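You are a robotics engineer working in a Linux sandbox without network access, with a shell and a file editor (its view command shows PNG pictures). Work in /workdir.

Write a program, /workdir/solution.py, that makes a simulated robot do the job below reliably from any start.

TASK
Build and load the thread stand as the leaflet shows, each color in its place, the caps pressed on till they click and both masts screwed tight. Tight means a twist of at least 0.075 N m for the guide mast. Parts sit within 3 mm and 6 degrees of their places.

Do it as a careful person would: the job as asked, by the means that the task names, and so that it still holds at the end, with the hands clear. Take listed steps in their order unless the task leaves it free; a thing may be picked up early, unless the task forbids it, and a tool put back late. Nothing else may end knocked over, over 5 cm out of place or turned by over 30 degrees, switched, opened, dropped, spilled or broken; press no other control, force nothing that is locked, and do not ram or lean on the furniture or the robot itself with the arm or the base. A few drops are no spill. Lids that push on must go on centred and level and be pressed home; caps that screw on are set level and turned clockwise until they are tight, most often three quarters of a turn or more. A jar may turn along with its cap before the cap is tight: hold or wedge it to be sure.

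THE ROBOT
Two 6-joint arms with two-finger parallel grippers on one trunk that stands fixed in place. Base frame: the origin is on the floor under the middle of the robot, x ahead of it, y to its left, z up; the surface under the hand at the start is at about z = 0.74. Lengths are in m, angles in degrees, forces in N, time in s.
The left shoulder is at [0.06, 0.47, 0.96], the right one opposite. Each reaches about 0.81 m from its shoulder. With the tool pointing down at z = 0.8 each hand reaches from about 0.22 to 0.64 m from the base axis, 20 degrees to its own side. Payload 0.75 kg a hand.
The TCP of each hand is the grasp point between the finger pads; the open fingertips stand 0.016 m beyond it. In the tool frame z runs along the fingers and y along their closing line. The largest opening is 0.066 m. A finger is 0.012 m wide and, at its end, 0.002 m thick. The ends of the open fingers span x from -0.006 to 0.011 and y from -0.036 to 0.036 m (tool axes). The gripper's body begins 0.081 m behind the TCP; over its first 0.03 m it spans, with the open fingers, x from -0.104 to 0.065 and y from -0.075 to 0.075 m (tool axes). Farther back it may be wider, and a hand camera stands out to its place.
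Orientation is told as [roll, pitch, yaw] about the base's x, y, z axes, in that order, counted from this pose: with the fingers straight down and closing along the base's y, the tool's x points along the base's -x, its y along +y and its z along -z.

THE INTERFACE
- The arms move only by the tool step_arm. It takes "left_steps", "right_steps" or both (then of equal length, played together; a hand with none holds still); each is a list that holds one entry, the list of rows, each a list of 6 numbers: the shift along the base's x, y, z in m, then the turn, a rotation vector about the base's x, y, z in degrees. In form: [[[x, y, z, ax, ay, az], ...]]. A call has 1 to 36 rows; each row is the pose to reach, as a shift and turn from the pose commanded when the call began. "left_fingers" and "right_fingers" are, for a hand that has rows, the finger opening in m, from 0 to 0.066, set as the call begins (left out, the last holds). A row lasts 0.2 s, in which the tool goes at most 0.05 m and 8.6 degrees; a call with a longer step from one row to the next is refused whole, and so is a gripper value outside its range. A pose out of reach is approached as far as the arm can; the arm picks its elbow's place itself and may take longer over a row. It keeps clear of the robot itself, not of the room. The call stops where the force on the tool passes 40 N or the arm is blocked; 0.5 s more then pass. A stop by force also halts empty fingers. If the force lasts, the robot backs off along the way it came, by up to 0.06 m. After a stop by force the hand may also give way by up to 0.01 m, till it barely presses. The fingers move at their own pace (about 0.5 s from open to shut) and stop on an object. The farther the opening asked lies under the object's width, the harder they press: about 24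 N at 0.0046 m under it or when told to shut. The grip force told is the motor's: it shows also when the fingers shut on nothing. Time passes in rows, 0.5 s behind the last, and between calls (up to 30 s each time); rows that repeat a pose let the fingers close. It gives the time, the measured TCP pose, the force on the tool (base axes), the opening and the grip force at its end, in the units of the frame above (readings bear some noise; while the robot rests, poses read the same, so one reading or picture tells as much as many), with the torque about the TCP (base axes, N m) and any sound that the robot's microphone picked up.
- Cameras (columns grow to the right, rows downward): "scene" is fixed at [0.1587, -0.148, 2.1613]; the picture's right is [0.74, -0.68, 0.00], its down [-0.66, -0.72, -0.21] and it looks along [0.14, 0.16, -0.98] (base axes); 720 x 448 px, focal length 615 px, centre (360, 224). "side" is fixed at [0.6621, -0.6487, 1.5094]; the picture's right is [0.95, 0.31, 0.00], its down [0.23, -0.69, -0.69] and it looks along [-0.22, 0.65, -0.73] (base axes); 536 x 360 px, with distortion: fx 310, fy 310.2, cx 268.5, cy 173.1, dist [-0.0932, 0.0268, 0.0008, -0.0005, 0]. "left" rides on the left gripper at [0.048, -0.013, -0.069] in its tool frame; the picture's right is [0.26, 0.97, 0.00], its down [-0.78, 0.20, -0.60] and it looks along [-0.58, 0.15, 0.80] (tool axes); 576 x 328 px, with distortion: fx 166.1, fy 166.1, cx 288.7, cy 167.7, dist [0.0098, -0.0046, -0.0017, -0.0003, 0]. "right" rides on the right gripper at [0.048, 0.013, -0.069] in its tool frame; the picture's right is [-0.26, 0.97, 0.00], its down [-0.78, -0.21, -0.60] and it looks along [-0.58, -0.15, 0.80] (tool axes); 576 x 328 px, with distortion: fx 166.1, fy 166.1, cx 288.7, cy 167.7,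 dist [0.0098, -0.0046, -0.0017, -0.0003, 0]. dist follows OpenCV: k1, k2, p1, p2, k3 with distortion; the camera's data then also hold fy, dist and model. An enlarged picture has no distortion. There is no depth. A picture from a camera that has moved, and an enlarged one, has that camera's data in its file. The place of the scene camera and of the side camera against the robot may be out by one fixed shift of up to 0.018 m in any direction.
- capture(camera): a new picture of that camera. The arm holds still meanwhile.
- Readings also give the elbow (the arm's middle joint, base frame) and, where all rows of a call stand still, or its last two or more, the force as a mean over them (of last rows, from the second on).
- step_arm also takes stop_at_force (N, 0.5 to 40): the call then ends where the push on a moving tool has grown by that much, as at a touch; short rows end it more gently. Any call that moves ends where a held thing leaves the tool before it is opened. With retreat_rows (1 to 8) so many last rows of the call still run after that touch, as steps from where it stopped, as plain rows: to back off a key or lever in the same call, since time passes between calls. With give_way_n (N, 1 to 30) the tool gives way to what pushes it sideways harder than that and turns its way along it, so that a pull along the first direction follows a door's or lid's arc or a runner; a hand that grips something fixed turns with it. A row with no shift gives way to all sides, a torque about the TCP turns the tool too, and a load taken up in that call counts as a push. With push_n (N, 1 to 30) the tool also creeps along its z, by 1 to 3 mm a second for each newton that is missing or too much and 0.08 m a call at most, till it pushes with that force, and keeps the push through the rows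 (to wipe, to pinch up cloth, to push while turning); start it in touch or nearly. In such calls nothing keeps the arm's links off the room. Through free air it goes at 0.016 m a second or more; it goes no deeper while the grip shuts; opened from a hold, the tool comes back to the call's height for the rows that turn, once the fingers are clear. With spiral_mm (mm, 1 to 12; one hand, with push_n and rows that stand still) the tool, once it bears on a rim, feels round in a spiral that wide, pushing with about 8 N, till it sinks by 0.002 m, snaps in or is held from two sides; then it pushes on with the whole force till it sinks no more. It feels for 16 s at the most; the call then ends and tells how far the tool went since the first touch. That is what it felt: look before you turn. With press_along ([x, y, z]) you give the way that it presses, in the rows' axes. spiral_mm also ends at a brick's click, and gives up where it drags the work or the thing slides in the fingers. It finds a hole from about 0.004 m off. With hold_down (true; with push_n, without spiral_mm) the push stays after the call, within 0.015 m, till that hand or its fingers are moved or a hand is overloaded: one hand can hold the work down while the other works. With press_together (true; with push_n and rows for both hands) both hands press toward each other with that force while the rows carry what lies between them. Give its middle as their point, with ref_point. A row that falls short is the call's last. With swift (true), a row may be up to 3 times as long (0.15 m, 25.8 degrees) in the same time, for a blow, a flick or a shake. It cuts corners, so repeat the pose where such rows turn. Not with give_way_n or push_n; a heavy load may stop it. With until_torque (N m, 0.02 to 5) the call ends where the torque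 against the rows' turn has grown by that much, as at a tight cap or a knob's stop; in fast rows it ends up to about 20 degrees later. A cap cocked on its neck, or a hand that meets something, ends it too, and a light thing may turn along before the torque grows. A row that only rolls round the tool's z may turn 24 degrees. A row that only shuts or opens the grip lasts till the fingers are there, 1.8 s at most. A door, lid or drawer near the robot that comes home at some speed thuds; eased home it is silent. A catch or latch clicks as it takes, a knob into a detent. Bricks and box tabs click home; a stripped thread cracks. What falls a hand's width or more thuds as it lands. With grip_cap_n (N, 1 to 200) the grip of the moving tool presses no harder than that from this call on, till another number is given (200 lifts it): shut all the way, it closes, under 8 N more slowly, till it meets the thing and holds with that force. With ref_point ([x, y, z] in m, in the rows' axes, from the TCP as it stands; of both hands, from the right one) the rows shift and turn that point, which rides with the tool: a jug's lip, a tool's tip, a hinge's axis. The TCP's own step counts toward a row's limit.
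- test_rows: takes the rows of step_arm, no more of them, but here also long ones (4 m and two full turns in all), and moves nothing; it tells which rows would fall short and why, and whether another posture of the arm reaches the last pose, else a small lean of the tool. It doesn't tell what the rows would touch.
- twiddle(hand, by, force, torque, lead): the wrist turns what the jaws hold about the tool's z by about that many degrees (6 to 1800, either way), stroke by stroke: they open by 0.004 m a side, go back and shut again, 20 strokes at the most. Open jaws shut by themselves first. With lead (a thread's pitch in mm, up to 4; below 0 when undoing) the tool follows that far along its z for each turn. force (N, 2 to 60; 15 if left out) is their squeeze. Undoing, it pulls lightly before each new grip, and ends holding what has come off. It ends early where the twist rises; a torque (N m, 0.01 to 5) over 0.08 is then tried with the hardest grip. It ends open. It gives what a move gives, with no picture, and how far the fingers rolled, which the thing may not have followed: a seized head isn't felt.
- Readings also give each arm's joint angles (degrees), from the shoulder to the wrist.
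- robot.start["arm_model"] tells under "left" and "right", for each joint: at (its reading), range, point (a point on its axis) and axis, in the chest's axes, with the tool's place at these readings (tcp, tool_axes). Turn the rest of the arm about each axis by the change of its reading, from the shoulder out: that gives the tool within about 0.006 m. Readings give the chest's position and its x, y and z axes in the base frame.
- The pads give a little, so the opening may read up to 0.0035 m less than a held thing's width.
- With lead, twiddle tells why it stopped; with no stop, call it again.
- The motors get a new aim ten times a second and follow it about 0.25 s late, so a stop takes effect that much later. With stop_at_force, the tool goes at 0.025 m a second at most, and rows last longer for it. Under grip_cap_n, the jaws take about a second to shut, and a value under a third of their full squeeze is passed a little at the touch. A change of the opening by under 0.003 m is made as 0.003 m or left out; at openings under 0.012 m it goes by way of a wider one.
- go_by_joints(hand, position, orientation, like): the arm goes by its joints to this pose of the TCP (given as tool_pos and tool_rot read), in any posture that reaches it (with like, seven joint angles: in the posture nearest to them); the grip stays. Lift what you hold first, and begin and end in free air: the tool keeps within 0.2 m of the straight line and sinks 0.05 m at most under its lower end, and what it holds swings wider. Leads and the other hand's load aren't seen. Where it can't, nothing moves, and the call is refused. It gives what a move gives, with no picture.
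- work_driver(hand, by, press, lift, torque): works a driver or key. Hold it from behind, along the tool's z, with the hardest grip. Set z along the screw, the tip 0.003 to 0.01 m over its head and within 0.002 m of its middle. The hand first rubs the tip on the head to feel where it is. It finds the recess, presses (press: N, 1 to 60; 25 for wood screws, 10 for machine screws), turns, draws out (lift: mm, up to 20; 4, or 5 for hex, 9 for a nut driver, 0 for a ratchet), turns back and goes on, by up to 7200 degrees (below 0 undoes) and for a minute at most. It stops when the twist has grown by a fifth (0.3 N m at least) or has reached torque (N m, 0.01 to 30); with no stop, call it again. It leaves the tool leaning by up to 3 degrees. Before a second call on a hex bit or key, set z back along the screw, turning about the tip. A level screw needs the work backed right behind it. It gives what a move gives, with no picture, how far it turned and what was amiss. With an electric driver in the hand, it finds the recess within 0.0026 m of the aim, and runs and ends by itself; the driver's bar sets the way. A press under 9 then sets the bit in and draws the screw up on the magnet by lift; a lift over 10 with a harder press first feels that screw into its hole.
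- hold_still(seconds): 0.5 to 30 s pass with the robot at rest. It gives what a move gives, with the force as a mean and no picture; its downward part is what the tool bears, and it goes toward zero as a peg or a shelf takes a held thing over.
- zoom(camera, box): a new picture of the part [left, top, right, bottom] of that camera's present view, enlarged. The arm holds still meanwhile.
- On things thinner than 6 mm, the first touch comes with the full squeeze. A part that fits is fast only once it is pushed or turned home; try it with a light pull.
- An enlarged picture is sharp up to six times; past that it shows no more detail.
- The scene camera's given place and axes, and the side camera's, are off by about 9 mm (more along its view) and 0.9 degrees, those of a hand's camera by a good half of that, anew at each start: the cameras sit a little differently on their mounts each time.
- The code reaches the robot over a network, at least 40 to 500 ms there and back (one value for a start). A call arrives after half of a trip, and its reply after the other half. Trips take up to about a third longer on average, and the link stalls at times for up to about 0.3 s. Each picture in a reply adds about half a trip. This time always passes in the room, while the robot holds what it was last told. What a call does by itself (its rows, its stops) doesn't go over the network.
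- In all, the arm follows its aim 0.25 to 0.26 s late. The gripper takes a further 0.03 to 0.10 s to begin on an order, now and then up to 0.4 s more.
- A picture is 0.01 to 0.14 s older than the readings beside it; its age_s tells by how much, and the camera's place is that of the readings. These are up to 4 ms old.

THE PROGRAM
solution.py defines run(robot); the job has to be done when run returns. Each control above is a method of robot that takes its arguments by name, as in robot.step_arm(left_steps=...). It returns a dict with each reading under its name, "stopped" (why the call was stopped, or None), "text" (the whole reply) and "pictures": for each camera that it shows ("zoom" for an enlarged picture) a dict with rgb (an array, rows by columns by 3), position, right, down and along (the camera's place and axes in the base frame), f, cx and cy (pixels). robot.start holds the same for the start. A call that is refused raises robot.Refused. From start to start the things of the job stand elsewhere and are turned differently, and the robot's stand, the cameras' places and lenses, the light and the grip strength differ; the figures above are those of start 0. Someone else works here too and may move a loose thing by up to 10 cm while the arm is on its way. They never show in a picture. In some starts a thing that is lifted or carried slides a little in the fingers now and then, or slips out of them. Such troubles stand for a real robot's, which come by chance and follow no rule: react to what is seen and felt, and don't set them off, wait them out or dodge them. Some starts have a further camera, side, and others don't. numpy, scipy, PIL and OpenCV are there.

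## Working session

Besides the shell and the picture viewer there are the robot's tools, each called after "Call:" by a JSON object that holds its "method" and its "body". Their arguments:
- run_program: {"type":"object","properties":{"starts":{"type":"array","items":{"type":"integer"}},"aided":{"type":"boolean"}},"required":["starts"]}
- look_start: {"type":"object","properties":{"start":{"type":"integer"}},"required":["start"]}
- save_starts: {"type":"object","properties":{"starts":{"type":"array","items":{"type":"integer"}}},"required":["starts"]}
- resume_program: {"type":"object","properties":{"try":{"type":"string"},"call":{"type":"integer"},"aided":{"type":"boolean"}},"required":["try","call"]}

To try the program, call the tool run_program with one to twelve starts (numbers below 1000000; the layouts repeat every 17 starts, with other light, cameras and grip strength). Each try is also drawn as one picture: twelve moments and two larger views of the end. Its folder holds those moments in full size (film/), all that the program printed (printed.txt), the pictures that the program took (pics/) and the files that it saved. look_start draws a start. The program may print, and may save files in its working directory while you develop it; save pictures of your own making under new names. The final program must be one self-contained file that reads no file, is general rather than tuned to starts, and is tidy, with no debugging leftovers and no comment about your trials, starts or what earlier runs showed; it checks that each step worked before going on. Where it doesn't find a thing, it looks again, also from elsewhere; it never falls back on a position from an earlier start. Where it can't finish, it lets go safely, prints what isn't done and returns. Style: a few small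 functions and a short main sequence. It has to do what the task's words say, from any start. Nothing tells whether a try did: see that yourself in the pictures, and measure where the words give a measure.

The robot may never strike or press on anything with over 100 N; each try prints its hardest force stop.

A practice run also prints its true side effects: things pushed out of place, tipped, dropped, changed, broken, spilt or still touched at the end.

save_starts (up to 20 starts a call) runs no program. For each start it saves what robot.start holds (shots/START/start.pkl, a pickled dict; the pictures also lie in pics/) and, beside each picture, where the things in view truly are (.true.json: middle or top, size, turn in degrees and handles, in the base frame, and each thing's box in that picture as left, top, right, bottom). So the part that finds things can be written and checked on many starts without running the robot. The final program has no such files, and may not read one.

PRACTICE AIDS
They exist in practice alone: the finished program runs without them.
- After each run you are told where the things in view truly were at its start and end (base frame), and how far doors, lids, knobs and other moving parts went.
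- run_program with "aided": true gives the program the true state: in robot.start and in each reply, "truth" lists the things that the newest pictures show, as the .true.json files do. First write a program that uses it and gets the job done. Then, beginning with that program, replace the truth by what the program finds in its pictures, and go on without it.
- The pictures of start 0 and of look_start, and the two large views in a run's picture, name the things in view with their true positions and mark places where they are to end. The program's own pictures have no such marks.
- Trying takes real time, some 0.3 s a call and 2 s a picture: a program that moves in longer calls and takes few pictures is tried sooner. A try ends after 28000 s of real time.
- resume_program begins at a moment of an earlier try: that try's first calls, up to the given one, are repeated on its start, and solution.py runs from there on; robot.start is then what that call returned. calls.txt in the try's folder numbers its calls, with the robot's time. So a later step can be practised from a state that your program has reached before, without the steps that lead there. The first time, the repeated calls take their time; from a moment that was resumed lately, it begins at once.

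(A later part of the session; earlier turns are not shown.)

```bash
cd /workdir; cat src/66_survey.py src/70_plan.py src/75_handle.py src/80_job.py
```

```text
# ---------------------------------------------------------------- finding things from above

CELL, CELLS, CORNER = 2 * MM, (380, 720), np.array([0.2, -0.72])
COUNTS = {'base': 1, 'leaflet': 1, 'guide': 1, 'block': 1, 'cone': 3, 'seat': 3, 'cap': 2, 'reel': 2, 'mast': 2, 'bobbin': 1}


def mosaic(rig, camera):
    """A camera's whole view at three times its resolution."""
    lens = rig.lens[camera]
    whole = {key: 3 * lens[key] for key in ('f', 'cx', 'cy')}
    height, width = lens['rgb'].shape[:2]
    rgb = np.zeros((3 * height, 3 * width, 3), np.uint8)
    for i, j in np.ndindex(3, 3):
        corners = [max(i * width // 3 - 2, 0), max(j * height // 3 - 2, 0),
                   min((i + 1) * width // 3 + 2, width), min((j + 1) * height // 3 + 2, height)]
        tile = rig.robot.zoom(camera=camera, box=corners)['pictures']['zoom']
        k = whole['f'] / tile['f']
        M = np.array([[k, 0, whole['cx'] - 0.5 - k * (tile['cx'] - 0.5)], [0, k, whole['cy'] - 0.5 - k * (tile['cy'] - 0.5)]])
        cv2.warpAffine(tile['rgb'], M, rgb.shape[1::-1], rgb, borderMode=cv2.BORDER_TRANSPARENT)
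    return view_of(camera, {**whole, 'rgb': rgb})


def resting(kind, fallen):
    """The poses in which a thing may rest on the table, with its middle over the origin."""
    shape = SHAPES[kind]
    ways = [(np.eye(3), 360 if kind in ROUND else 4 * MM / shape.radius / DEG)]
    if kind == 'mast' or (fallen and kind in ROUND):
        tilts = [about(1, a) for a in np.arange(90, 135, 0.5) * DEG]
        lying = min(tilts, key=lambda R: R[2] @ shape.middle - (shape.points @ R[2]).min())
        ways = ways[:fallen] + [(lying, 4 * MM / shape.radius / DEG)]
    span = {'leaflet': 40, 'guide': 90}.get(kind, 180)
    floor = TABLE + (REST_TOP * MM if kind == 'guide' else 0)
    return [frame(R=about(2, yaw * DEG)) @ frame([*-(R @ shape.middle)[:2], floor - (shape.points @ R[2]).min()], R)
            for R, step in ways for yaw in np.arange(-span, span, step)]


class Scan:
    """Slides the shapes of things over the table, as one view shows it."""

    def __init__(self, view, world):
        self.world = world
        self.view = View(view.camera, cv2.pyrDown(view.rgb), view.f / 2, view.centre / 2)
        hue = self.view.hue()
        wood = np.median([self.sample(hue, TABLE)[75:250, 110:610]], (0, 1, 2))
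        self.odd = np.uint8(np.clip(norm(hue - wood, axis=2) / 0.2, 0, 1) * 64)
        self.free = np.ones_like(self.odd)
        tensor, axes = edge_tensor(self.view.lab, 1), self.back()[:2, :2]
        self.cues = {way: np.uint8(np.minimum(across(tensor, np.float32(unit(axes @ [-np.sin(a), np.cos(a)]))), 8) * 8)
                     for way, a in enumerate(np.arange(12) * np.pi / 12)}
        self.cues.update(thing=self.odd, table=64 - self.odd)

    def back(self):
        return inv(self.world.camera(self.view.camera))

    def sample(self, image, height):
        """The image as it falls on the grid at this height."""
        K = np.c_[np.eye(3, 2) * self.view.f, np.r_[self.view.centre, 1]]
        H = K @ self.back()[:3] @ np.c_[[0, CELL, 0, 0], [CELL, 0, 0, 0], np.r_[CORNER, height, 1]]
        return cv2.warpPerspective(image, H, CELLS[::-1], flags=cv2.INTER_NEAREST | cv2.WARP_INVERSE_MAP)

    def pixels(self, shape, pose):
        return np.clip(self.view.pixels(put(self.back() @ pose, shape.points)), 0, self.view.size - 1).astype(np.int32)

    def cover(self, shape, pose):
        """Leaves out what a known thing accounts for."""
        hull = cv2.convexHull(self.pixels(shape, pose))
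        cv2.fillConvexPoly(self.free, hull, 0)
        cv2.polylines(self.free, [hull], True, 0, 2)

    def is_free(self, shape, pose):
        u, v = self.pixels(shape, pose).T
        return self.free[v, u].mean() > 0.6

    def table(self):
        """Points of the table's top, well within its edges."""
        wood = cv2.morphologyEx(np.uint8(self.sample(self.cues['table'], TABLE) > 32), cv2.MORPH_OPEN, np.ones((9, 9)))
        _, labels, stats, _ = cv2.connectedComponentsWithStats(wood)
        hull = cv2.convexHull(cv2.findNonZero(np.uint8(labels == 1 + stats[1:, 4].argmax())))
        inner = cv2.erode(cv2.fillConvexPoly(0 * wood, hull, 1), np.ones((41, 41)), borderValue=0)
        return np.insert(CORNER + np.argwhere(inner[::20, ::20]) * 20 * CELL, 2, TABLE, 1)

    def candidates(self, kind, rests, count):
        """Merit and pose of the best few places for a thing that lies in one of the poses rests."""
        layer = lru_cache(80)(lambda cue, height: np.uint16(self.sample(self.cues[cue] * (cue == 'table' or self.free), height)))
        (nx, ny), best, which = CELLS, np.zeros(CELLS, np.uint16), np.zeros(CELLS, int)
        for i, rest in enumerate(rests):
            merit, tests = np.zeros_like(best), probes(kind, rest)
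            for (x, y, z), cue in tests:
                dx, dy = round(x / CELL), round(y / CELL)
                merit[max(-dx, 0):nx - max(dx, 0), max(-dy, 0):ny - max(dy, 0)] += \
                    layer(cue, round(z / 0.008) * 0.008)[max(dx, 0):nx + min(dx, 0), max(dy, 0):ny + min(dy, 0)]
            np.putmask(which, merit > best, i)
            np.maximum(best, merit, best)
        peaks = np.argwhere((best == cv2.dilate(best, np.ones((13, 13)))) & (best > 0))
        peaks = peaks[np.argsort(best[tuple(peaks.T)])[::-1][:count]]
        return [(best[i, j] / len(tests) / 64, frame([*CORNER + np.array([i, j]) * CELL, 0]) @ rests[which[i, j]])
                for i, j in peaks]


def probes(kind, rest):
    """Points of a thing in this pose, each with what shows there from above: an edge's way, the thing or the table."""
    shape = SHAPES[kind]
    some = lambda rows, count: np.random.default_rng(0).choice(rows[rows[:, 2] < TABLE + 0.1], count)
    points, tangents = shape.edges(put(inv(rest), 9 * UP), 3 * MM)
    points, tangents = put(rest, points), tangents @ rest[:3, :3].T
    ways = np.round(np.arctan2(tangents[:, 1], tangents[:, 0]) / np.pi * 12) % 12
    tests = [(p[:3], p[3]) for p in some(np.c_[points, ways], 70)]
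    if kind != 'block':
        tests += [(p, 'thing') for p in some(put(rest, shape.points * ([0.6, 0.6, 1] if kind in ROUND else 1)), 40)]
    if kind in ('mast', 'leaflet'):
        beside = np.vstack([points + 5 * MM * np.cross(tangents, side * UP) for side in (1, -1)])
        tests += [(p, 'table') for p in some(beside[shape.distance(put(inv(rest), beside)) > 4 * MM], 30)]
    return tests


def sweep(world, view, lost):
    """Seeks the lost things in the view, the plainest first; gives those that are still missing."""
    scan, first, lost = Scan(view, world), world.table is None, list(lost)
    for hand in SIDE:
        scan.cover(world.hand_shape(hand), world.tool(hand))
    for thing in world.things:
        if thing not in lost and thing.kind != 'base':
            scan.cover(thing.shape, world.pose(thing))
    for least in (1.15, 0.85):
        for kind in dict.fromkeys(t.kind for t in lost):
            seekers, shape, fits = [t for t in lost if t.kind == kind], SHAPES[kind], []
            for merit, pose in scan.candidates(kind, resting(kind, not first), 2 * len(seekers) + 2):
                near = covariance(spread(3, 20 if kind == 'base' else 3, 1, 1.5), inv(pose) @ frame(put(pose, shape.middle)))
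                part = view.around(put(scan.back() @ pose, shape.points))
                x, _, share = fit(part, shape, scan.back() @ pose, near, world.hiders(view.camera, *lost))
                shift = put(pose @ twist(x), shape.middle) - put(pose, shape.middle)
                fits.append((merit + share / 2, frame(shift * [1, 1, 0]) @ pose, near, part))
            trace('scan', kind, '|' + ','.join('%.0f' % (100 * f[0]) for f in fits))  # DEV
            for score, pose, near, part in sorted(fits, key=lambda f: -f[0]):
                if seekers and score > least and scan.is_free(shape, pose):
                    thing = seekers.pop()
                    world.reset(thing, pose)
                    world.loosen(thing, spread(100, 0.2, 0.1, 20))
                    world.see(part, thing, 0, near)
                    scan.cover(shape, world.pose(thing))
                    lost.remove(thing)
    if first:
        world.table = put(scan.back(), scan.table())
    return lost

# ---------------------------------------------------------------- choosing hands, grips and stops

PAD = np.array([4, 0, 9]) * MM
# For each kind: the heights at which it is gripped, its width there, and the opening that passes over it, in mm.
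GRIPS = {'cone pin': ((66,), 8, 24), 'spool pin': ((52,), 8, 24), 'seat': ((21,), 20.5, 38), 'cone': ((48,), 35, 54),
         'reel': ((36,), 31.5, 50), 'cap': ((12,), 17, 32), 'bobbin': ((10,), 20.8, 36), 'mast': ((150, 120), 14, 30),
         'guide': ((6,), 22, 36)}


class Site:
    """Where a thing goes: at xy of the host, or of the room, down from the height entry to seat, in mm."""

    def __init__(self, host, xy, entry, seat):
        self.host, self.xy, self.entry, self.seat = host, xy, entry, seat

    def pose(self, world, height):
        host = world.pose(self.host)
        return frame(put(host, np.r_[self.xy, height] * MM), about(2, np.arctan2(host[1, 0], host[0, 0])))


def grip_pose(point, R, depth=0):
    """The tool's pose in the frame of a thing that it holds at this point."""
    return frame(np.array(point) * MM, R) @ frame(-PAD - depth * MM * UP)


@lru_cache(None)
def grips(kind, lying):
    """Ways to hold a thing, each with its cost and the further cost of fitting the thing in that hold."""
    shape, heights = SHAPES[kind], GRIPS[kind][0]
    if kind == 'guide':
        found = [(abs(s) / 100 + abs(roll) / 10, (s / 40) ** 2 + abs(roll),
                  grip_pose([0, s, heights[0]], about(1, roll * DEG) @ leaning(90 * DEG, tilt * DEG), 2))
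                 for s in (0, -35, -70, -115, -132) for tilt in (15, 30, 40, 47) for roll in (0, 10, -10, 20, -20, 28, -28)]
    elif lying:
        found = [(abs(share - 0.4) * 3 + depth / 3, 1, grip_pose([0, 0, share * shape.middle[2] * 2 / MM], leaning(0, tilt * DEG), depth))
                 for share in (0.25, 0.4, 0.55, 0.7) for tilt in (-75, -60, -52, -45, 65, 75, 90, 105) for depth in (0, 3.5)]
    else:
        found = [(0, ((tilt - 35) / 35) ** 2, grip_pose([0, 0, height], leaning(0, tilt * DEG)))
                 for height in heights for tilt in (0, 15, 25, 35, 43, 50, 57, 65, 75)]
    palm = Shape(*PALM).points
    return [g for g in found if shape.distance(put(g[2], palm)).min() > 3 * MM]


@lru_cache(None)
def spins(count):
    return np.array([frame(R=about(2, a)) for a in np.arange(count) * 2 * np.pi / count])


def strains(world, hand, tools, rise):
    """How awkward each tool pose is for the arm that comes down to it by rise."""
    low = world.joints(hand, tools)
    high = world.joints(hand, raised(tools, rise), low)
    room = np.minimum(joint_room(low), joint_room(high)) * (low[:, 4] * high[:, 4] > 0)
    return np.where(room > 0, (8 * DEG / (room + 2 * DEG)) ** 2 + 0.15 * (low[:, 3] ** 2 + low[:, 5] ** 2), np.inf)


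def crowding(world, hand, T, width, rise, things):
    """How tight the way down to the tool pose is."""
    points = arm_points(world, hand, world.joints(hand, T), hand_shape(width).points)
    if clearance(points, things) < 1.5 * MM:
        return np.inf
    gap = min(clearance(points + height * UP, things) for height in (10 * MM, rise / 2, rise))
    return (8 * MM / gap) ** 2 if gap > 2.5 * MM else np.inf


def easiest(world, holds, poses, width, rise, things, count=1):
    """The cheapest of the holds (cost, hand, grip, ...) for a thing in one of the poses.

    Gives for each the whole cost, the hand, the grip, the thing's pose and what else the hold had.
    """
    queue, found = [], []
    for n, (cost, hand, grip, *_) in enumerate(holds):
        tools = poses @ grip
        costs = cost + strains(world, hand, tools, rise) + 8 * tools[:, 2, 1] ** 2
        queue += [(costs[i], n, i, False) for i in np.flatnonzero(costs < 40)]
    heapq.heapify(queue)
    while queue and len(found) < count:
        cost, n, i, checked = heapq.heappop(queue)
        _, hand, grip, *rest = holds[n]
        if any(grip is f[2] and hand == f[1] for f in found) or cost > 40:
            continue
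        if checked:
            found.append((cost, hand, grip, poses[i], *rest))
        else:
            heapq.heappush(queue, (cost + crowding(world, hand, poses[i] @ grip, width, rise, things), n, i, True))
    return found


def stops(world, thing, site):
    """Sites where a thing may stand for a while, the nearest to its goal first."""
    base = world.all('base')[0]
    if 'pin' in thing.kind:
        found = [Site(base, xy, BASE_TOP, PIN_FOOT) for xy in CONE_HOLES + SPOOL_HOLES]
    else:
        found = [Site(None, p[:2] / MM, TABLE / MM, TABLE / MM) for p in world.table_points() if p[0] < 0.62 and abs(p[1]) < 0.5]
    return sorted(found, key=lambda s: norm((s.pose(world, s.seat) - site.pose(world, site.seat))[:2, 3]))


def free_poses(world, thing, stop, things):
    """The poses in which the thing may be put at a stop."""
    poses = stop.pose(world, stop.seat) @ spins(24)
    table, height = world.table_points(), (stop.entry - stop.seat + 30) * MM

    def free(pose):
        points = put(pose, thing.shape.points)
        overhang = norm(points[::9, None, :2] - table[:, :2], axis=2).min(1).max()
        return overhang < 0.04 and clearance(np.vstack([points + 0.03 * UP * k for k in (1, 2)]) + (height - 0.03) * UP, things) > 25 * MM

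    return poses[[free(poses[0])] * 24 if thing.kind in ROUND else [free(pose) for pose in poses]]


def next_leg(world, thing, site):
    """Hand and grip, the thing's pose turned to suit them, and the site to go to: the goal or a stop on the way."""
    things, width, pose = obstacles(world, thing), GRIPS[thing.kind][2] * MM, world.pose(thing)
    turns = spins(48 if thing.kind in ROUND else 2)
    goal, depth = site.pose(world, site.seat) @ turns, (site.entry - site.seat) * MM + HOVER
    if thing.carrier in SIDE:
        starts = [(0, thing.carrier, inv(world.own(thing)), None, getattr(thing, 'fitting', 0))]
    else:
        holds = [(cost, hand, grip, fitting) for hand in SIDE for cost, fitting, grip in grips(thing.kind, pose[2, 2] < 0.7)]
        starts = easiest(world, holds, pose @ turns, width, HOVER, things, 14)
    legs = [(cost, hand, grip, start, end, site, fitting) for cost, hand, grip, end, start, fitting in
            easiest(world, [(s[0] + s[4], *s[1:]) for s in starts], goal, width, depth, things)]
    if not legs or legs[0][0] > 8:
        holds = [(cost + fitting, hand, grip) for hand in SIDE for cost, fitting, grip in grips(thing.kind, False)]
        ends = easiest(world, holds, goal, width, depth, things, 6)
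        TR['why'] = len(starts), len(ends)  # DEV
        for stop in stops(world, thing, site) if starts and ends else []:
            if legs and min(l[0] for l in legs) < starts[0][0] + ends[0][0] + 6:
                break
            poses = free_poses(world, thing, stop, things)
            for pose in [poses] if thing.kind in ROUND else poses[:len(poses) // 2, None]:
                rise = (stop.entry - stop.seat) * MM + HOVER
                pose = pose if thing.kind in ROUND else pose @ turns
                onward = easiest(world, ends, pose, width, rise, things) if len(pose) else []
                for cost, hand, grip, end, start, fitting in easiest(world, starts, pose, width, rise, things) if onward else []:
                    legs.append((cost + onward[0][0] + 3, hand, grip, start, end, stop, fitting))
    if not legs:
        raise Failed(f'no hand can bring the {thing} to its place')
    return min(legs, key=lambda leg: leg[0])

# ---------------------------------------------------------------- picking and placing

def pick(rig, hand, thing, grip, T, rise):
    """Grips the thing with the tool at about T and lifts it."""
    world = rig.world
    _, girth, opening = GRIPS[thing.kind]
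    relative = inv(world.pose(thing)) @ T
    above = lambda height: raised(world.pose(thing) @ relative, height)
    travel(rig, hand, world.joints(hand, above(0.05)), opening * MM)
    if not look(rig, hand, [thing], margin=15 * MM)[0]:
        raise Failed(f'the {thing} is not where it was')
    glide(rig, hand, above(0.015))
    look(rig, hand, [thing])
    settle(rig, hand, above(0), PAD, 1 * MM)
    width = rig.fingers(hand, 0)
    trace('grip', thing, width / MM, rig.reading[hand + '_gripper_force'])  # DEV
    world.hand_over(thing, hand, spread(1.5, 1, 1.5))
    glide(rig, hand, raised(world.tool(hand), rise))
    look(rig, hand, [thing])
    trace('held', untwist(grip @ world.own(thing))[:3] / MM, untwist(grip @ world.own(thing))[3:] / DEG, world.width[hand] / MM)  # DEV

# ---------------------------------------------------------------- the job

def furnish(world):
    """Adds what stands in or under the things that were found."""
    block, guide = world.all('block')[0], world.all('guide')[0]
    for kind, holes in BLOCK_HOLES.items():
        for xy in holes:
            world.loosen(world.add(kind, frame(np.r_[xy, 6] * MM), block), spread(1, 0.5, 2))
    world.add('rests', world.pose(guide))


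def nearest(world, kind, site):
    """The loose thing of this kind that is nearest to the site."""
    goal = site.pose(world, site.seat)[:3, 3]
    return min((t for t in world.all(kind) if not t.done), key=lambda t: norm(world.pose(t)[:3, 3] - goal))
```

```bash
cd /workdir; cat dev/build.py dev/plan_all.py dev/t_pin.py dev/trace.py dev/replay.py dev/pics.py; cat /tmp/ed.py; cat /tmp/t8.py; ls . dev tries 2>/dev/null | head -120
```

```text
import sys, glob, re
"build.py [test.py | final]: joins src/*.py into solution.py (and dev/core.py for offline use)"
src = ''.join(open(f).read() for f in sorted(glob.glob('/workdir/src/*.py')))
arg = sys.argv[1] if len(sys.argv) > 1 else None
tr = open('/workdir/dev/trace.py').read()
open('/workdir/dev/core.py', 'w').write(src + tr)
if arg == 'final':
    out = ''.join(l for l in src.splitlines(True) if not l.rstrip().endswith('# DEV')).rstrip() + '\n'
elif arg == 'core':
    sys.exit()
else:
    out = src + tr + (open(arg).read() if arg else '') + '\nrun = spied(run)\n'
compile(out, 'solution.py', 'exec')
open('/workdir/solution.py', 'w').write(out)
print(len(out.splitlines()), 'lines')
import sys; sys.path.insert(0,'/workdir/dev')
from core import *
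import itertools
def world_of(n):
    L,table=pickle.load(open('/workdir/dev/layout%d.pkl'%n,'rb')); w=World(np.eye(4)); w.table=table
    for h in SIDE: w.q[h]=parked(h); w.width[h]=.066
    for k,T in L: w.add(k,T)
    furnish(w); return w
def go(w,thing,site,out):
    for leg in range(3):
        t0=time.time()
        try: cost,hand,grip,start,end,stop,fitting=next_leg(w,thing,site)
        except Failed as e: out.append('**%s FAIL %s**'%(thing.kind,TR.get('why'))); break
        tilt=np.arctan2(grip[0,2],-grip[2,2])/DEG if thing.kind!='guide' else np.arccos(-grip[2,2])/DEG
        p=put(grip,PAD)/MM
        if cost>7 or stop is not site or leg or thing.kind in('mast','guide'): out.append('%s%s%.0f'%(thing.kind[0]+thing.kind[-1] if leg==0 else '>',hand[0].upper(),tilt)+('@%.0f'%p[2] if thing.kind=='mast' else '@%.0f/%.0f'%(p[1],np.arcsin(grip[2,1])/DEG) if thing.kind=='guide' else '')+':%.0f'%cost+('(%.0fs)'%(time.time()-t0) if time.time()-t0>3 else ''))
        w.reset(thing,end)
        if stop is site: break
    w.reset(thing,site.pose(w,site.seat)); thing.done=True
if __name__=='__main__':
  for n in map(int,sys.argv[1:]):
    w=world_of(n); base=w.all('base')[0]; out=[]; t0=time.time()
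    def each(kind,sites):
        r=[]
        for s in sites: t=nearest(w,kind,s) if kind not in('cone','reel') else [t for t in w.all(kind) if not t.done][0]; go(w,t,s,out); r.append(t)
        return r
    far=lambda xys:sorted(xys,key=lambda xy:-put(w.pose(base),np.r_[xy,0]*MM)[1])
    pins=each('cone pin',[Site(base,xy,21,8) for xy in far(CONE_HOLES)])
    each('seat',[Site(p,(0,0),90,13) for p in pins[::-1]]); each('cone',[Site(p,(0,0),90,17) for p in pins[::-1]])
    pins=each('spool pin',[Site(base,xy,21,8) for xy in far(SPOOL_HOLES)])
    each('reel',[Site(p,(0,0),76,13) for p in pins[::-1]]); each('cap',[Site(p,(0,0),76,65) for p in pins])
    each('bobbin',[Site(base,BOBBIN_STUD,38,21)]); each('mast',[Site(base,xy,35,21) for xy in far(MAST_STUDS)])
    each('guide',[Site(base,(35,0),195,181)])
    print(n,'%.0fs'%(time.time()-t0),' '.join(out).replace(' >','>'),flush=True)
KIND={'thread stand base':'base','thread guide':'guide','cone pin':'cone pin','spool pin':'spool pin','cone seat':'seat','thread cone':'cone','thread reel':'reel','wound bobbin':'bobbin'}
def setup(robot):
    rig=Rig(robot); w=rig.world
    for t in robot.start['truth']:
        k=KIND[t['name']]
        w.add(k,frame([*t['centre'][:2],t['foot_top_z'][0]],about(2,(t['yaw']+90)*DEG if k in('base','guide') else 0)),spread(4,.3,.1 if 'pin' not in k else 1,1 if k in('base','guide') else .01))
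    for p in ([.634,-.232],[.512,-.457]): w.add('cap',frame([*p,TABLE]),spread(6,.3,.1))
    w.add('block',frame([.40,-.264,TABLE],about(2,-10*DEG)),spread(5,.3,.1,1.5))
    for p in ([.282,-.39],[.548,-.296]): w.add('mast',frame([*p,.756],about(2,-22*DEG)@about(1,93.2*DEG)),np.r_[[.5*MM,6*MM,6*MM],[1.5*DEG,.3*DEG,.01*DEG]])
    w.add('leaflet',frame([.745,-.04,TABLE],about(2,-2*DEG)),spread(8,.3,.1,2))
    for h in SIDE:
        e=finger_edges(w.width[h]); v=rig.picture(h,put(w.tool(h),e.points),.012)
        w.observe(v,e,lambda x:w.tool(h,x),[],(),.6)
    for h in SIDE: rig.drive(h,[parked(h)])
    base=w.all('base')[0]; c=w.pose(base)[:3,3]
    for h,s in SIDE.items():
        for head,tilt in ((0,25),(50,25),(-45,25)):
            R=leaning(bearing(h,c)+s*head*DEG,tilt*DEG); travel(rig,h,w.joints(h,frame(c+[0,s*.05,0]-R@[0,0,.16],R)))
            look(rig,h,[base],least=.55)
        travel(rig,h,parked(h))
    return rig
def tr(name):
    return [(t['centre'],t['foot_top_z'],t['tilt']) for t in TR.get('truth',[]) if t['name']==name]
def put_in(rig,hand,thing,host,entry,final,T,deep=3*MM):
    w=rig.world; base=w.all('base')[0]
    R=(T@w.own(thing))[:3,:3]; heading=np.arctan2(R[1,0],R[0,0])
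    def tool(p): return frame(p,about(2,heading))@inv(w.own(thing))
    top=lambda:put(w.pose(host),entry)
    travel(rig,hand,w.joints(hand,tool(top()+.03*UP)))
    seen=[thing,host]+([base] if host is not base else [])
    pts=lambda:np.vstack([put(w.pose(thing),thing.shape.points),top()+np.array([[.02,.02,-.02],[-.02,-.02,-.02]])])
    w.loosen(thing,spread(.5,.5,.5)); look(rig,hand,seen,pts())
    glide(rig,hand,tool(top()+.008*UP)); look(rig,hand,seen,pts())
    for attempt in range(4):
        settle(rig,hand,tool(top()+.004*UP),w.own(thing)[:3,3],.5*MM)
        rig.picture(hand,top()[None],.02)
        z0=w.pose(thing)[2,3]-top()[2]
        r=glide(rig,hand,raised(w.tool(hand),-z0-.008),touching=True,pace=.1)
        print('entry',(w.pose(thing)[:3,3]-top())/MM,r[hand+'_ft_force'],r['text'].count('ound') and r['text'][-200:])
        rig.picture(hand,top()[None],.02)
        if w.pose(thing)[2,3]-top()[2]<-.005: break
        glide(rig,hand,tool(top()+.008*UP)); w.loosen(thing,spread(.5,.5,.5)); look(rig,hand,seen,pts())
    end=put(w.pose(base),final)
    r=glide(rig,hand,tool(end-deep*UP),touching=True,pace=.3)
    print('end',(w.pose(thing)[:3,3]-end)/MM,r[hand+'_ft_force'],r['text'].count('ound') and r['text'][-200:])
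def let_go(rig,hand,thing):
    w=rig.world; base=w.all('base')[0]
    rig.drive(hand,[w.q[hand]]); rig.fingers(hand,GRIPS[thing.kind][2]*MM)
    w.hand_over(thing,base,spread(1,1,1))
    glide(rig,hand,raised(w.tool(hand),.04)); look(rig,hand,[thing]); look(rig,hand,[base])
    print('now',thing,w.own(thing)[:3,3]/MM,w.own(thing)[:2,2]/DEG)
def move(rig,hand,thing,host,entry,final,rise=.03,tilts=(10,20,30,40,50),deep=3*MM,go=True):
    w=rig.world; base=w.all('base')[0]; heights,girth,opening=GRIPS[thing.kind]; things=obstacles(w,[thing]); t0=time.time()
    best=[]
    for t in tilts:
        g=grip_pose(heights[0]*MM,t*DEG)
        a=best_spin(w,hand,w.pose(thing),g,opening*MM,.05,things); b=best_spin(w,hand,w.pose(base)@frame(final),g,opening*MM,.1,things)
        best.append((a[0]+b[0]+t/60,t,g,a[1],b[1]))
    c,t,g,A,B=min(best,key=lambda b:b[0]); print('== #%d'%TR['calls'],thing,hand,'tilt',t,'cost %.1f'%c,'plan %.1fs'%(time.time()-t0))
    pick(rig,hand,thing,g,A,rise)
    put_in(rig,hand,thing,host,np.array(entry),np.array(final),B,deep)
    if go: let_go(rig,hand,thing)
def run(robot):
    TR['verbose']=1
    rig=setup(robot); w=rig.world; base=w.all('base')[0]; TR['verbose']=2
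    for pin,xy in zip(w.all('cone pin')[:2],CONE_HOLES[1:]):
        move(rig,'right',pin,base,np.r_[xy,21]*MM,np.r_[xy,7]*MM)
    travel(rig,'right',parked('right'))

# ---- dev only
import pickle, time, os, sys, traceback
np.set_printoptions(linewidth=220, suppress=True, precision=2)
TR = dict(n=0, calls=0, t0=time.time(), log=[], verbose=1, pics=0)
def fmt(x): return '[' + ' '.join('%.1f' % v for v in x) + ']'
def trace(kind, *a):
    if kind == 'see':
        view, shape, C, x, hiders, share, surprise, items = a
        TR['n'] += 1
        name = getattr(items[0], 'kind', 'finger').replace(' ', '_') if items else 'finger'
        uv0 = view.outline(shape, C, hiders, 9)[1]; uv = view.outline(shape, C @ twist(x), hiders, 6)[1]
        print('   see %d %s %s f%d n%d share %.2f sur %.1f d%s r%s' % (TR['n'], view.camera, name, view.f, len(uv), share, surprise, fmt(x[:3] / MM), fmt(x[3:] / DEG)))
        if TR.get('draw', 1):
            im = view.rgb.copy()
            for u, col in ((uv0, (255, 0, 0)), (uv, (0, 255, 0))):
                for p in u: cv2.circle(im, tuple(int(c) for c in p * 16), 11, col, -1, cv2.LINE_AA, 4)
            cv2.putText(im, '%d %s %s %.2f' % (TR['n'], view.camera, name, share), (4, 16), 0, .55, (0, 255, 255), 1, cv2.LINE_AA)
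            cv2.imwrite(TR.get('dir', '') + 'see_%04d.jpg' % TR['n'], im[..., ::-1], [cv2.IMWRITE_JPEG_QUALITY, 88])
    elif kind == 'drive':
        hand, slack, err, r = a
        if TR['verbose'] > 1 or r['stopped']:
            print('   drive #%d %s t%.0f slack %s err %s F %s w %.1f %s' % (TR['calls'], hand[0], r['clock'], np.round(slack / DEG, 2), np.round(err / DEG, 2), fmt(r[hand + '_ft_force']), r[hand + '_width'] / MM, r['stopped'] or ''))
    elif kind == 'settle':
        if TR['verbose'] > 1: print('   settle', a[0][0], np.round(a[1], 2), np.round(a[2], 2))
    else:
        print('#%d' % TR['calls'], kind, *a)
class Spy:
    "records every call; pictures are kept as png bytes"
    def __init__(s, robot):
        s.robot, s.start, s.Refused = robot, robot.start, robot.Refused
        TR['log'].append(('start', {}, s.pack(robot.start)))
    def pack(s, r):
        r = dict(r)
        r['pictures'] = {k: {**p, 'rgb': cv2.imencode('.jpg', p['rgb'], [cv2.IMWRITE_JPEG_QUALITY, 97, cv2.IMWRITE_JPEG_SAMPLING_FACTOR, cv2.IMWRITE_JPEG_SAMPLING_FACTOR_444])[1]} for k, p in r.get('pictures', {}).items()}
        return r
    def __getattr__(s, name):
        def f(**k):
            r = getattr(s.robot, name)(**k); TR['calls'] += 1
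            TR['log'].append((name, k, s.pack(r)))
            if 'truth' in r: TR['truth'] = r['truth']
            return r
        return f
def unpack(r):
    r = dict(r); r['pictures'] = {k: {**p, 'rgb': cv2.imdecode(p['rgb'], 1)} for k, p in r['pictures'].items()}; return r
def spied(main):
    def run(robot):
        try: main(Spy(robot))
        except Exception: traceback.print_exc(file=sys.stdout)
        finally:
            pickle.dump(TR['log'], open('log.pkl', 'wb')); print('real time %.0f s, cpu %.0f s, calls %d' % (time.time() - TR['t0'], time.process_time(), TR['calls']))
    return run
import sys; sys.path.insert(0,'/workdir/dev')
from core import *
import core
KIND={'thread stand base':'base','thread guide':'guide','cone pin':'cone pin','spool pin':'spool pin','cone seat':'seat','thread cone':'cone','thread reel':'reel','wound bobbin':'bobbin'}
class Fake:
    def __init__(s,start): s.start=start
def load(run):
    log=pickle.load(open(f'/workdir/runs/{run}/log.pkl','rb'))
    return log
def views(log):
    "yields (index, rig, view)"
    rig=Rig(Fake(unpack(log[0][2]))); w=rig.world
    yield 0,rig,None
    for i,(name,args,r) in enumerate(log[1:],1):
        if name=='zoom':
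            p=unpack(r)['pictures']['zoom']; c=args['camera']
            if c in SIDE: w.moved(c,polish(c,camera_pose(p)@inv(w.mount[c]),w.q[c]))
            yield i,rig,view_of(c,p)
        elif 'left_tool_pos' in r: rig.take(r)
def mosaic_of(log):
    s=unpack(log[0][2])['pictures']['scene']
    tiles=[unpack(r)['pictures']['zoom'] for n,a,r in log if n=='zoom' and a['camera']=='scene'][:9]
    whole={k:3*s[k] for k in ('f','cx','cy')}; size=tuple(3*np.array(s['rgb'].shape[1::-1]))
    rgb=cv2.resize(s['rgb'],size)
    for t in tiles:
        k=whole['f']/t['f']
        M=np.array([[k,0,whole['cx']-.5-k*(t['cx']-.5)],[0,k,whole['cy']-.5-k*(t['cy']-.5)]])
        cv2.warpAffine(t['rgb'],M,size,rgb,borderMode=cv2.BORDER_TRANSPARENT)
    return view_of('scene',{**whole,'rgb':rgb}),camera_pose(s)
def topdown(v,C,px=.002,x=(1.1,.2),y=(.75,-.75)):
    X,Y=np.meshgrid(np.arange(x[0],x[1],-px),np.arange(y[0],y[1],-px),indexing='ij')
    uv=v.pixels(put(inv(C),np.dstack([X,Y,0*X+TABLE])))
    return cv2.remap(cv2.GaussianBlur(v.rgb,(0,0),px*400),uv.astype(np.float32),None,cv2.INTER_LINEAR)
import sys; sys.path.insert(0,'/workdir/dev')
from bundle import *
"pics.py run cols scale call numbers..."
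log=[l for l in load(sys.argv[1]) if l[0]!='note']; ims=[]
for n in map(int,sys.argv[4:]):
    p=unpack(log[n][2])['pictures']
    if not p: print(n,log[n][0],'no picture'); continue
    im=np.ascontiguousarray(list(p.values())[0]['rgb']); im=cv2.resize(im,(int(576*float(sys.argv[3])),int(328*float(sys.argv[3]))))
    cv2.putText(im,str(n),(4,16),0,.55,(0,255,255),1,cv2.LINE_AA); ims.append(im)
sheet(ims,int(sys.argv[2]))
def sub(p,a,b,n=1):
    p='/workdir/'+p; s=open(p).read(); assert a in s,(p,a); open(p,'w').write(s.replace(a,b) if n==0 else s.replace(a,b,n))
def cut(p,a,b,new):
    p='/workdir/'+p; s=open(p).read(); i=s.index(a); j=s.index(b,i) if b else len(s); open(p,'w').write(s[:i]+new+s[j:])
import sys,glob; sys.path.insert(0,'/workdir/dev')
from replay import *
for run in sorted(glob.glob('runs/01[12]_*')):
    log=load(run[5:]); tr={}
    for l in log:
        for t in l[2].get('truth',[]): tr[(t['name'],tuple(np.round(t['centre'][:2],2)))]=t
    w=pickle.load(open('/tmp/world%s.pkl'%run[-2:],'rb')); bl=w.pose(w.all('block')[0]); A=[];B=[];K=[]
    for t in tr.values():
        k=KIND[t['name']]; c=np.array(t['centre'][:2])
        ps=[put(bl,np.r_[h,0]*MM)[:2] for h in BLOCK_HOLES[k]] if 'pin' in k else [w.pose(o)[:2,3] for o in w.all(k)]
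        if len(A): off=B[0]-A[0]
        else: off=0
        A.append(min(ps,key=lambda p:norm(p+off-c))); B.append(c); K.append(k)
    A=np.array(A);B=np.array(B); M,_=cv2.estimateAffinePartial2D(A*1e3,B*1e3,method=cv2.LMEDS); e=norm(A*1e3@M[:,:2].T+M[:,2]-B*1e3,axis=1)
    print(run[-2:],'off',(B-A).mean(0)*1e3,'scale %.3f rot %.1f'%(norm(M[0,:2]),np.arctan2(M[1,0],M[0,0])/DEG),'med %.1f'%np.median(e),[(k,round(x,1)) for k,x in zip(K,e.tolist()) if x>3])
    # layout for offline planning, in the true frame
    G=frame([*M[:,2]/1e3,0],about(2,np.arctan2(M[1,0],M[0,0])))
    L=[(t.kind,G@w.pose(t)) for t in w.things]
    pickle.dump((L,put(G,w.table)),open('/workdir/dev/layout%d.pkl'%(int(run[-2:])%17),'wb'))
    for k,T in L:
        if k=='mast':
            p=put(T,[0,0,.07]); d=-T[:2,2]; b=bearing('right',p)
            print('      mast at',p[:2],'dist %.2f'%norm(p[:2]-SHOULDER['right'][:2]),'foot vs bearing %.0f'%(((np.arctan2(d[1],d[0])-b)/DEG+180)%360-180))
.:
dev
pics
runs
shots
solution.py
src
start0

dev:
build.py
bundle.py
core.py
dims.py
layout0.pkl
layout1.pkl
layout10.pkl
layout11.pkl
layout12.pkl
layout13.pkl
layout14.pkl
layout15.pkl
layout16.pkl
layout2.pkl
layout3.pkl
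layout4.pkl
layout5.pkl
layout6.pkl
layout7.pkl
layout8.pkl
layout9.pkl
lib0.py
mont.py
pics.py
plan_all.py
replay.py
t_close.py
t_collect.py
t_jit.py
t_pin.py
t_reach.py
trace.py
vis0.py
```

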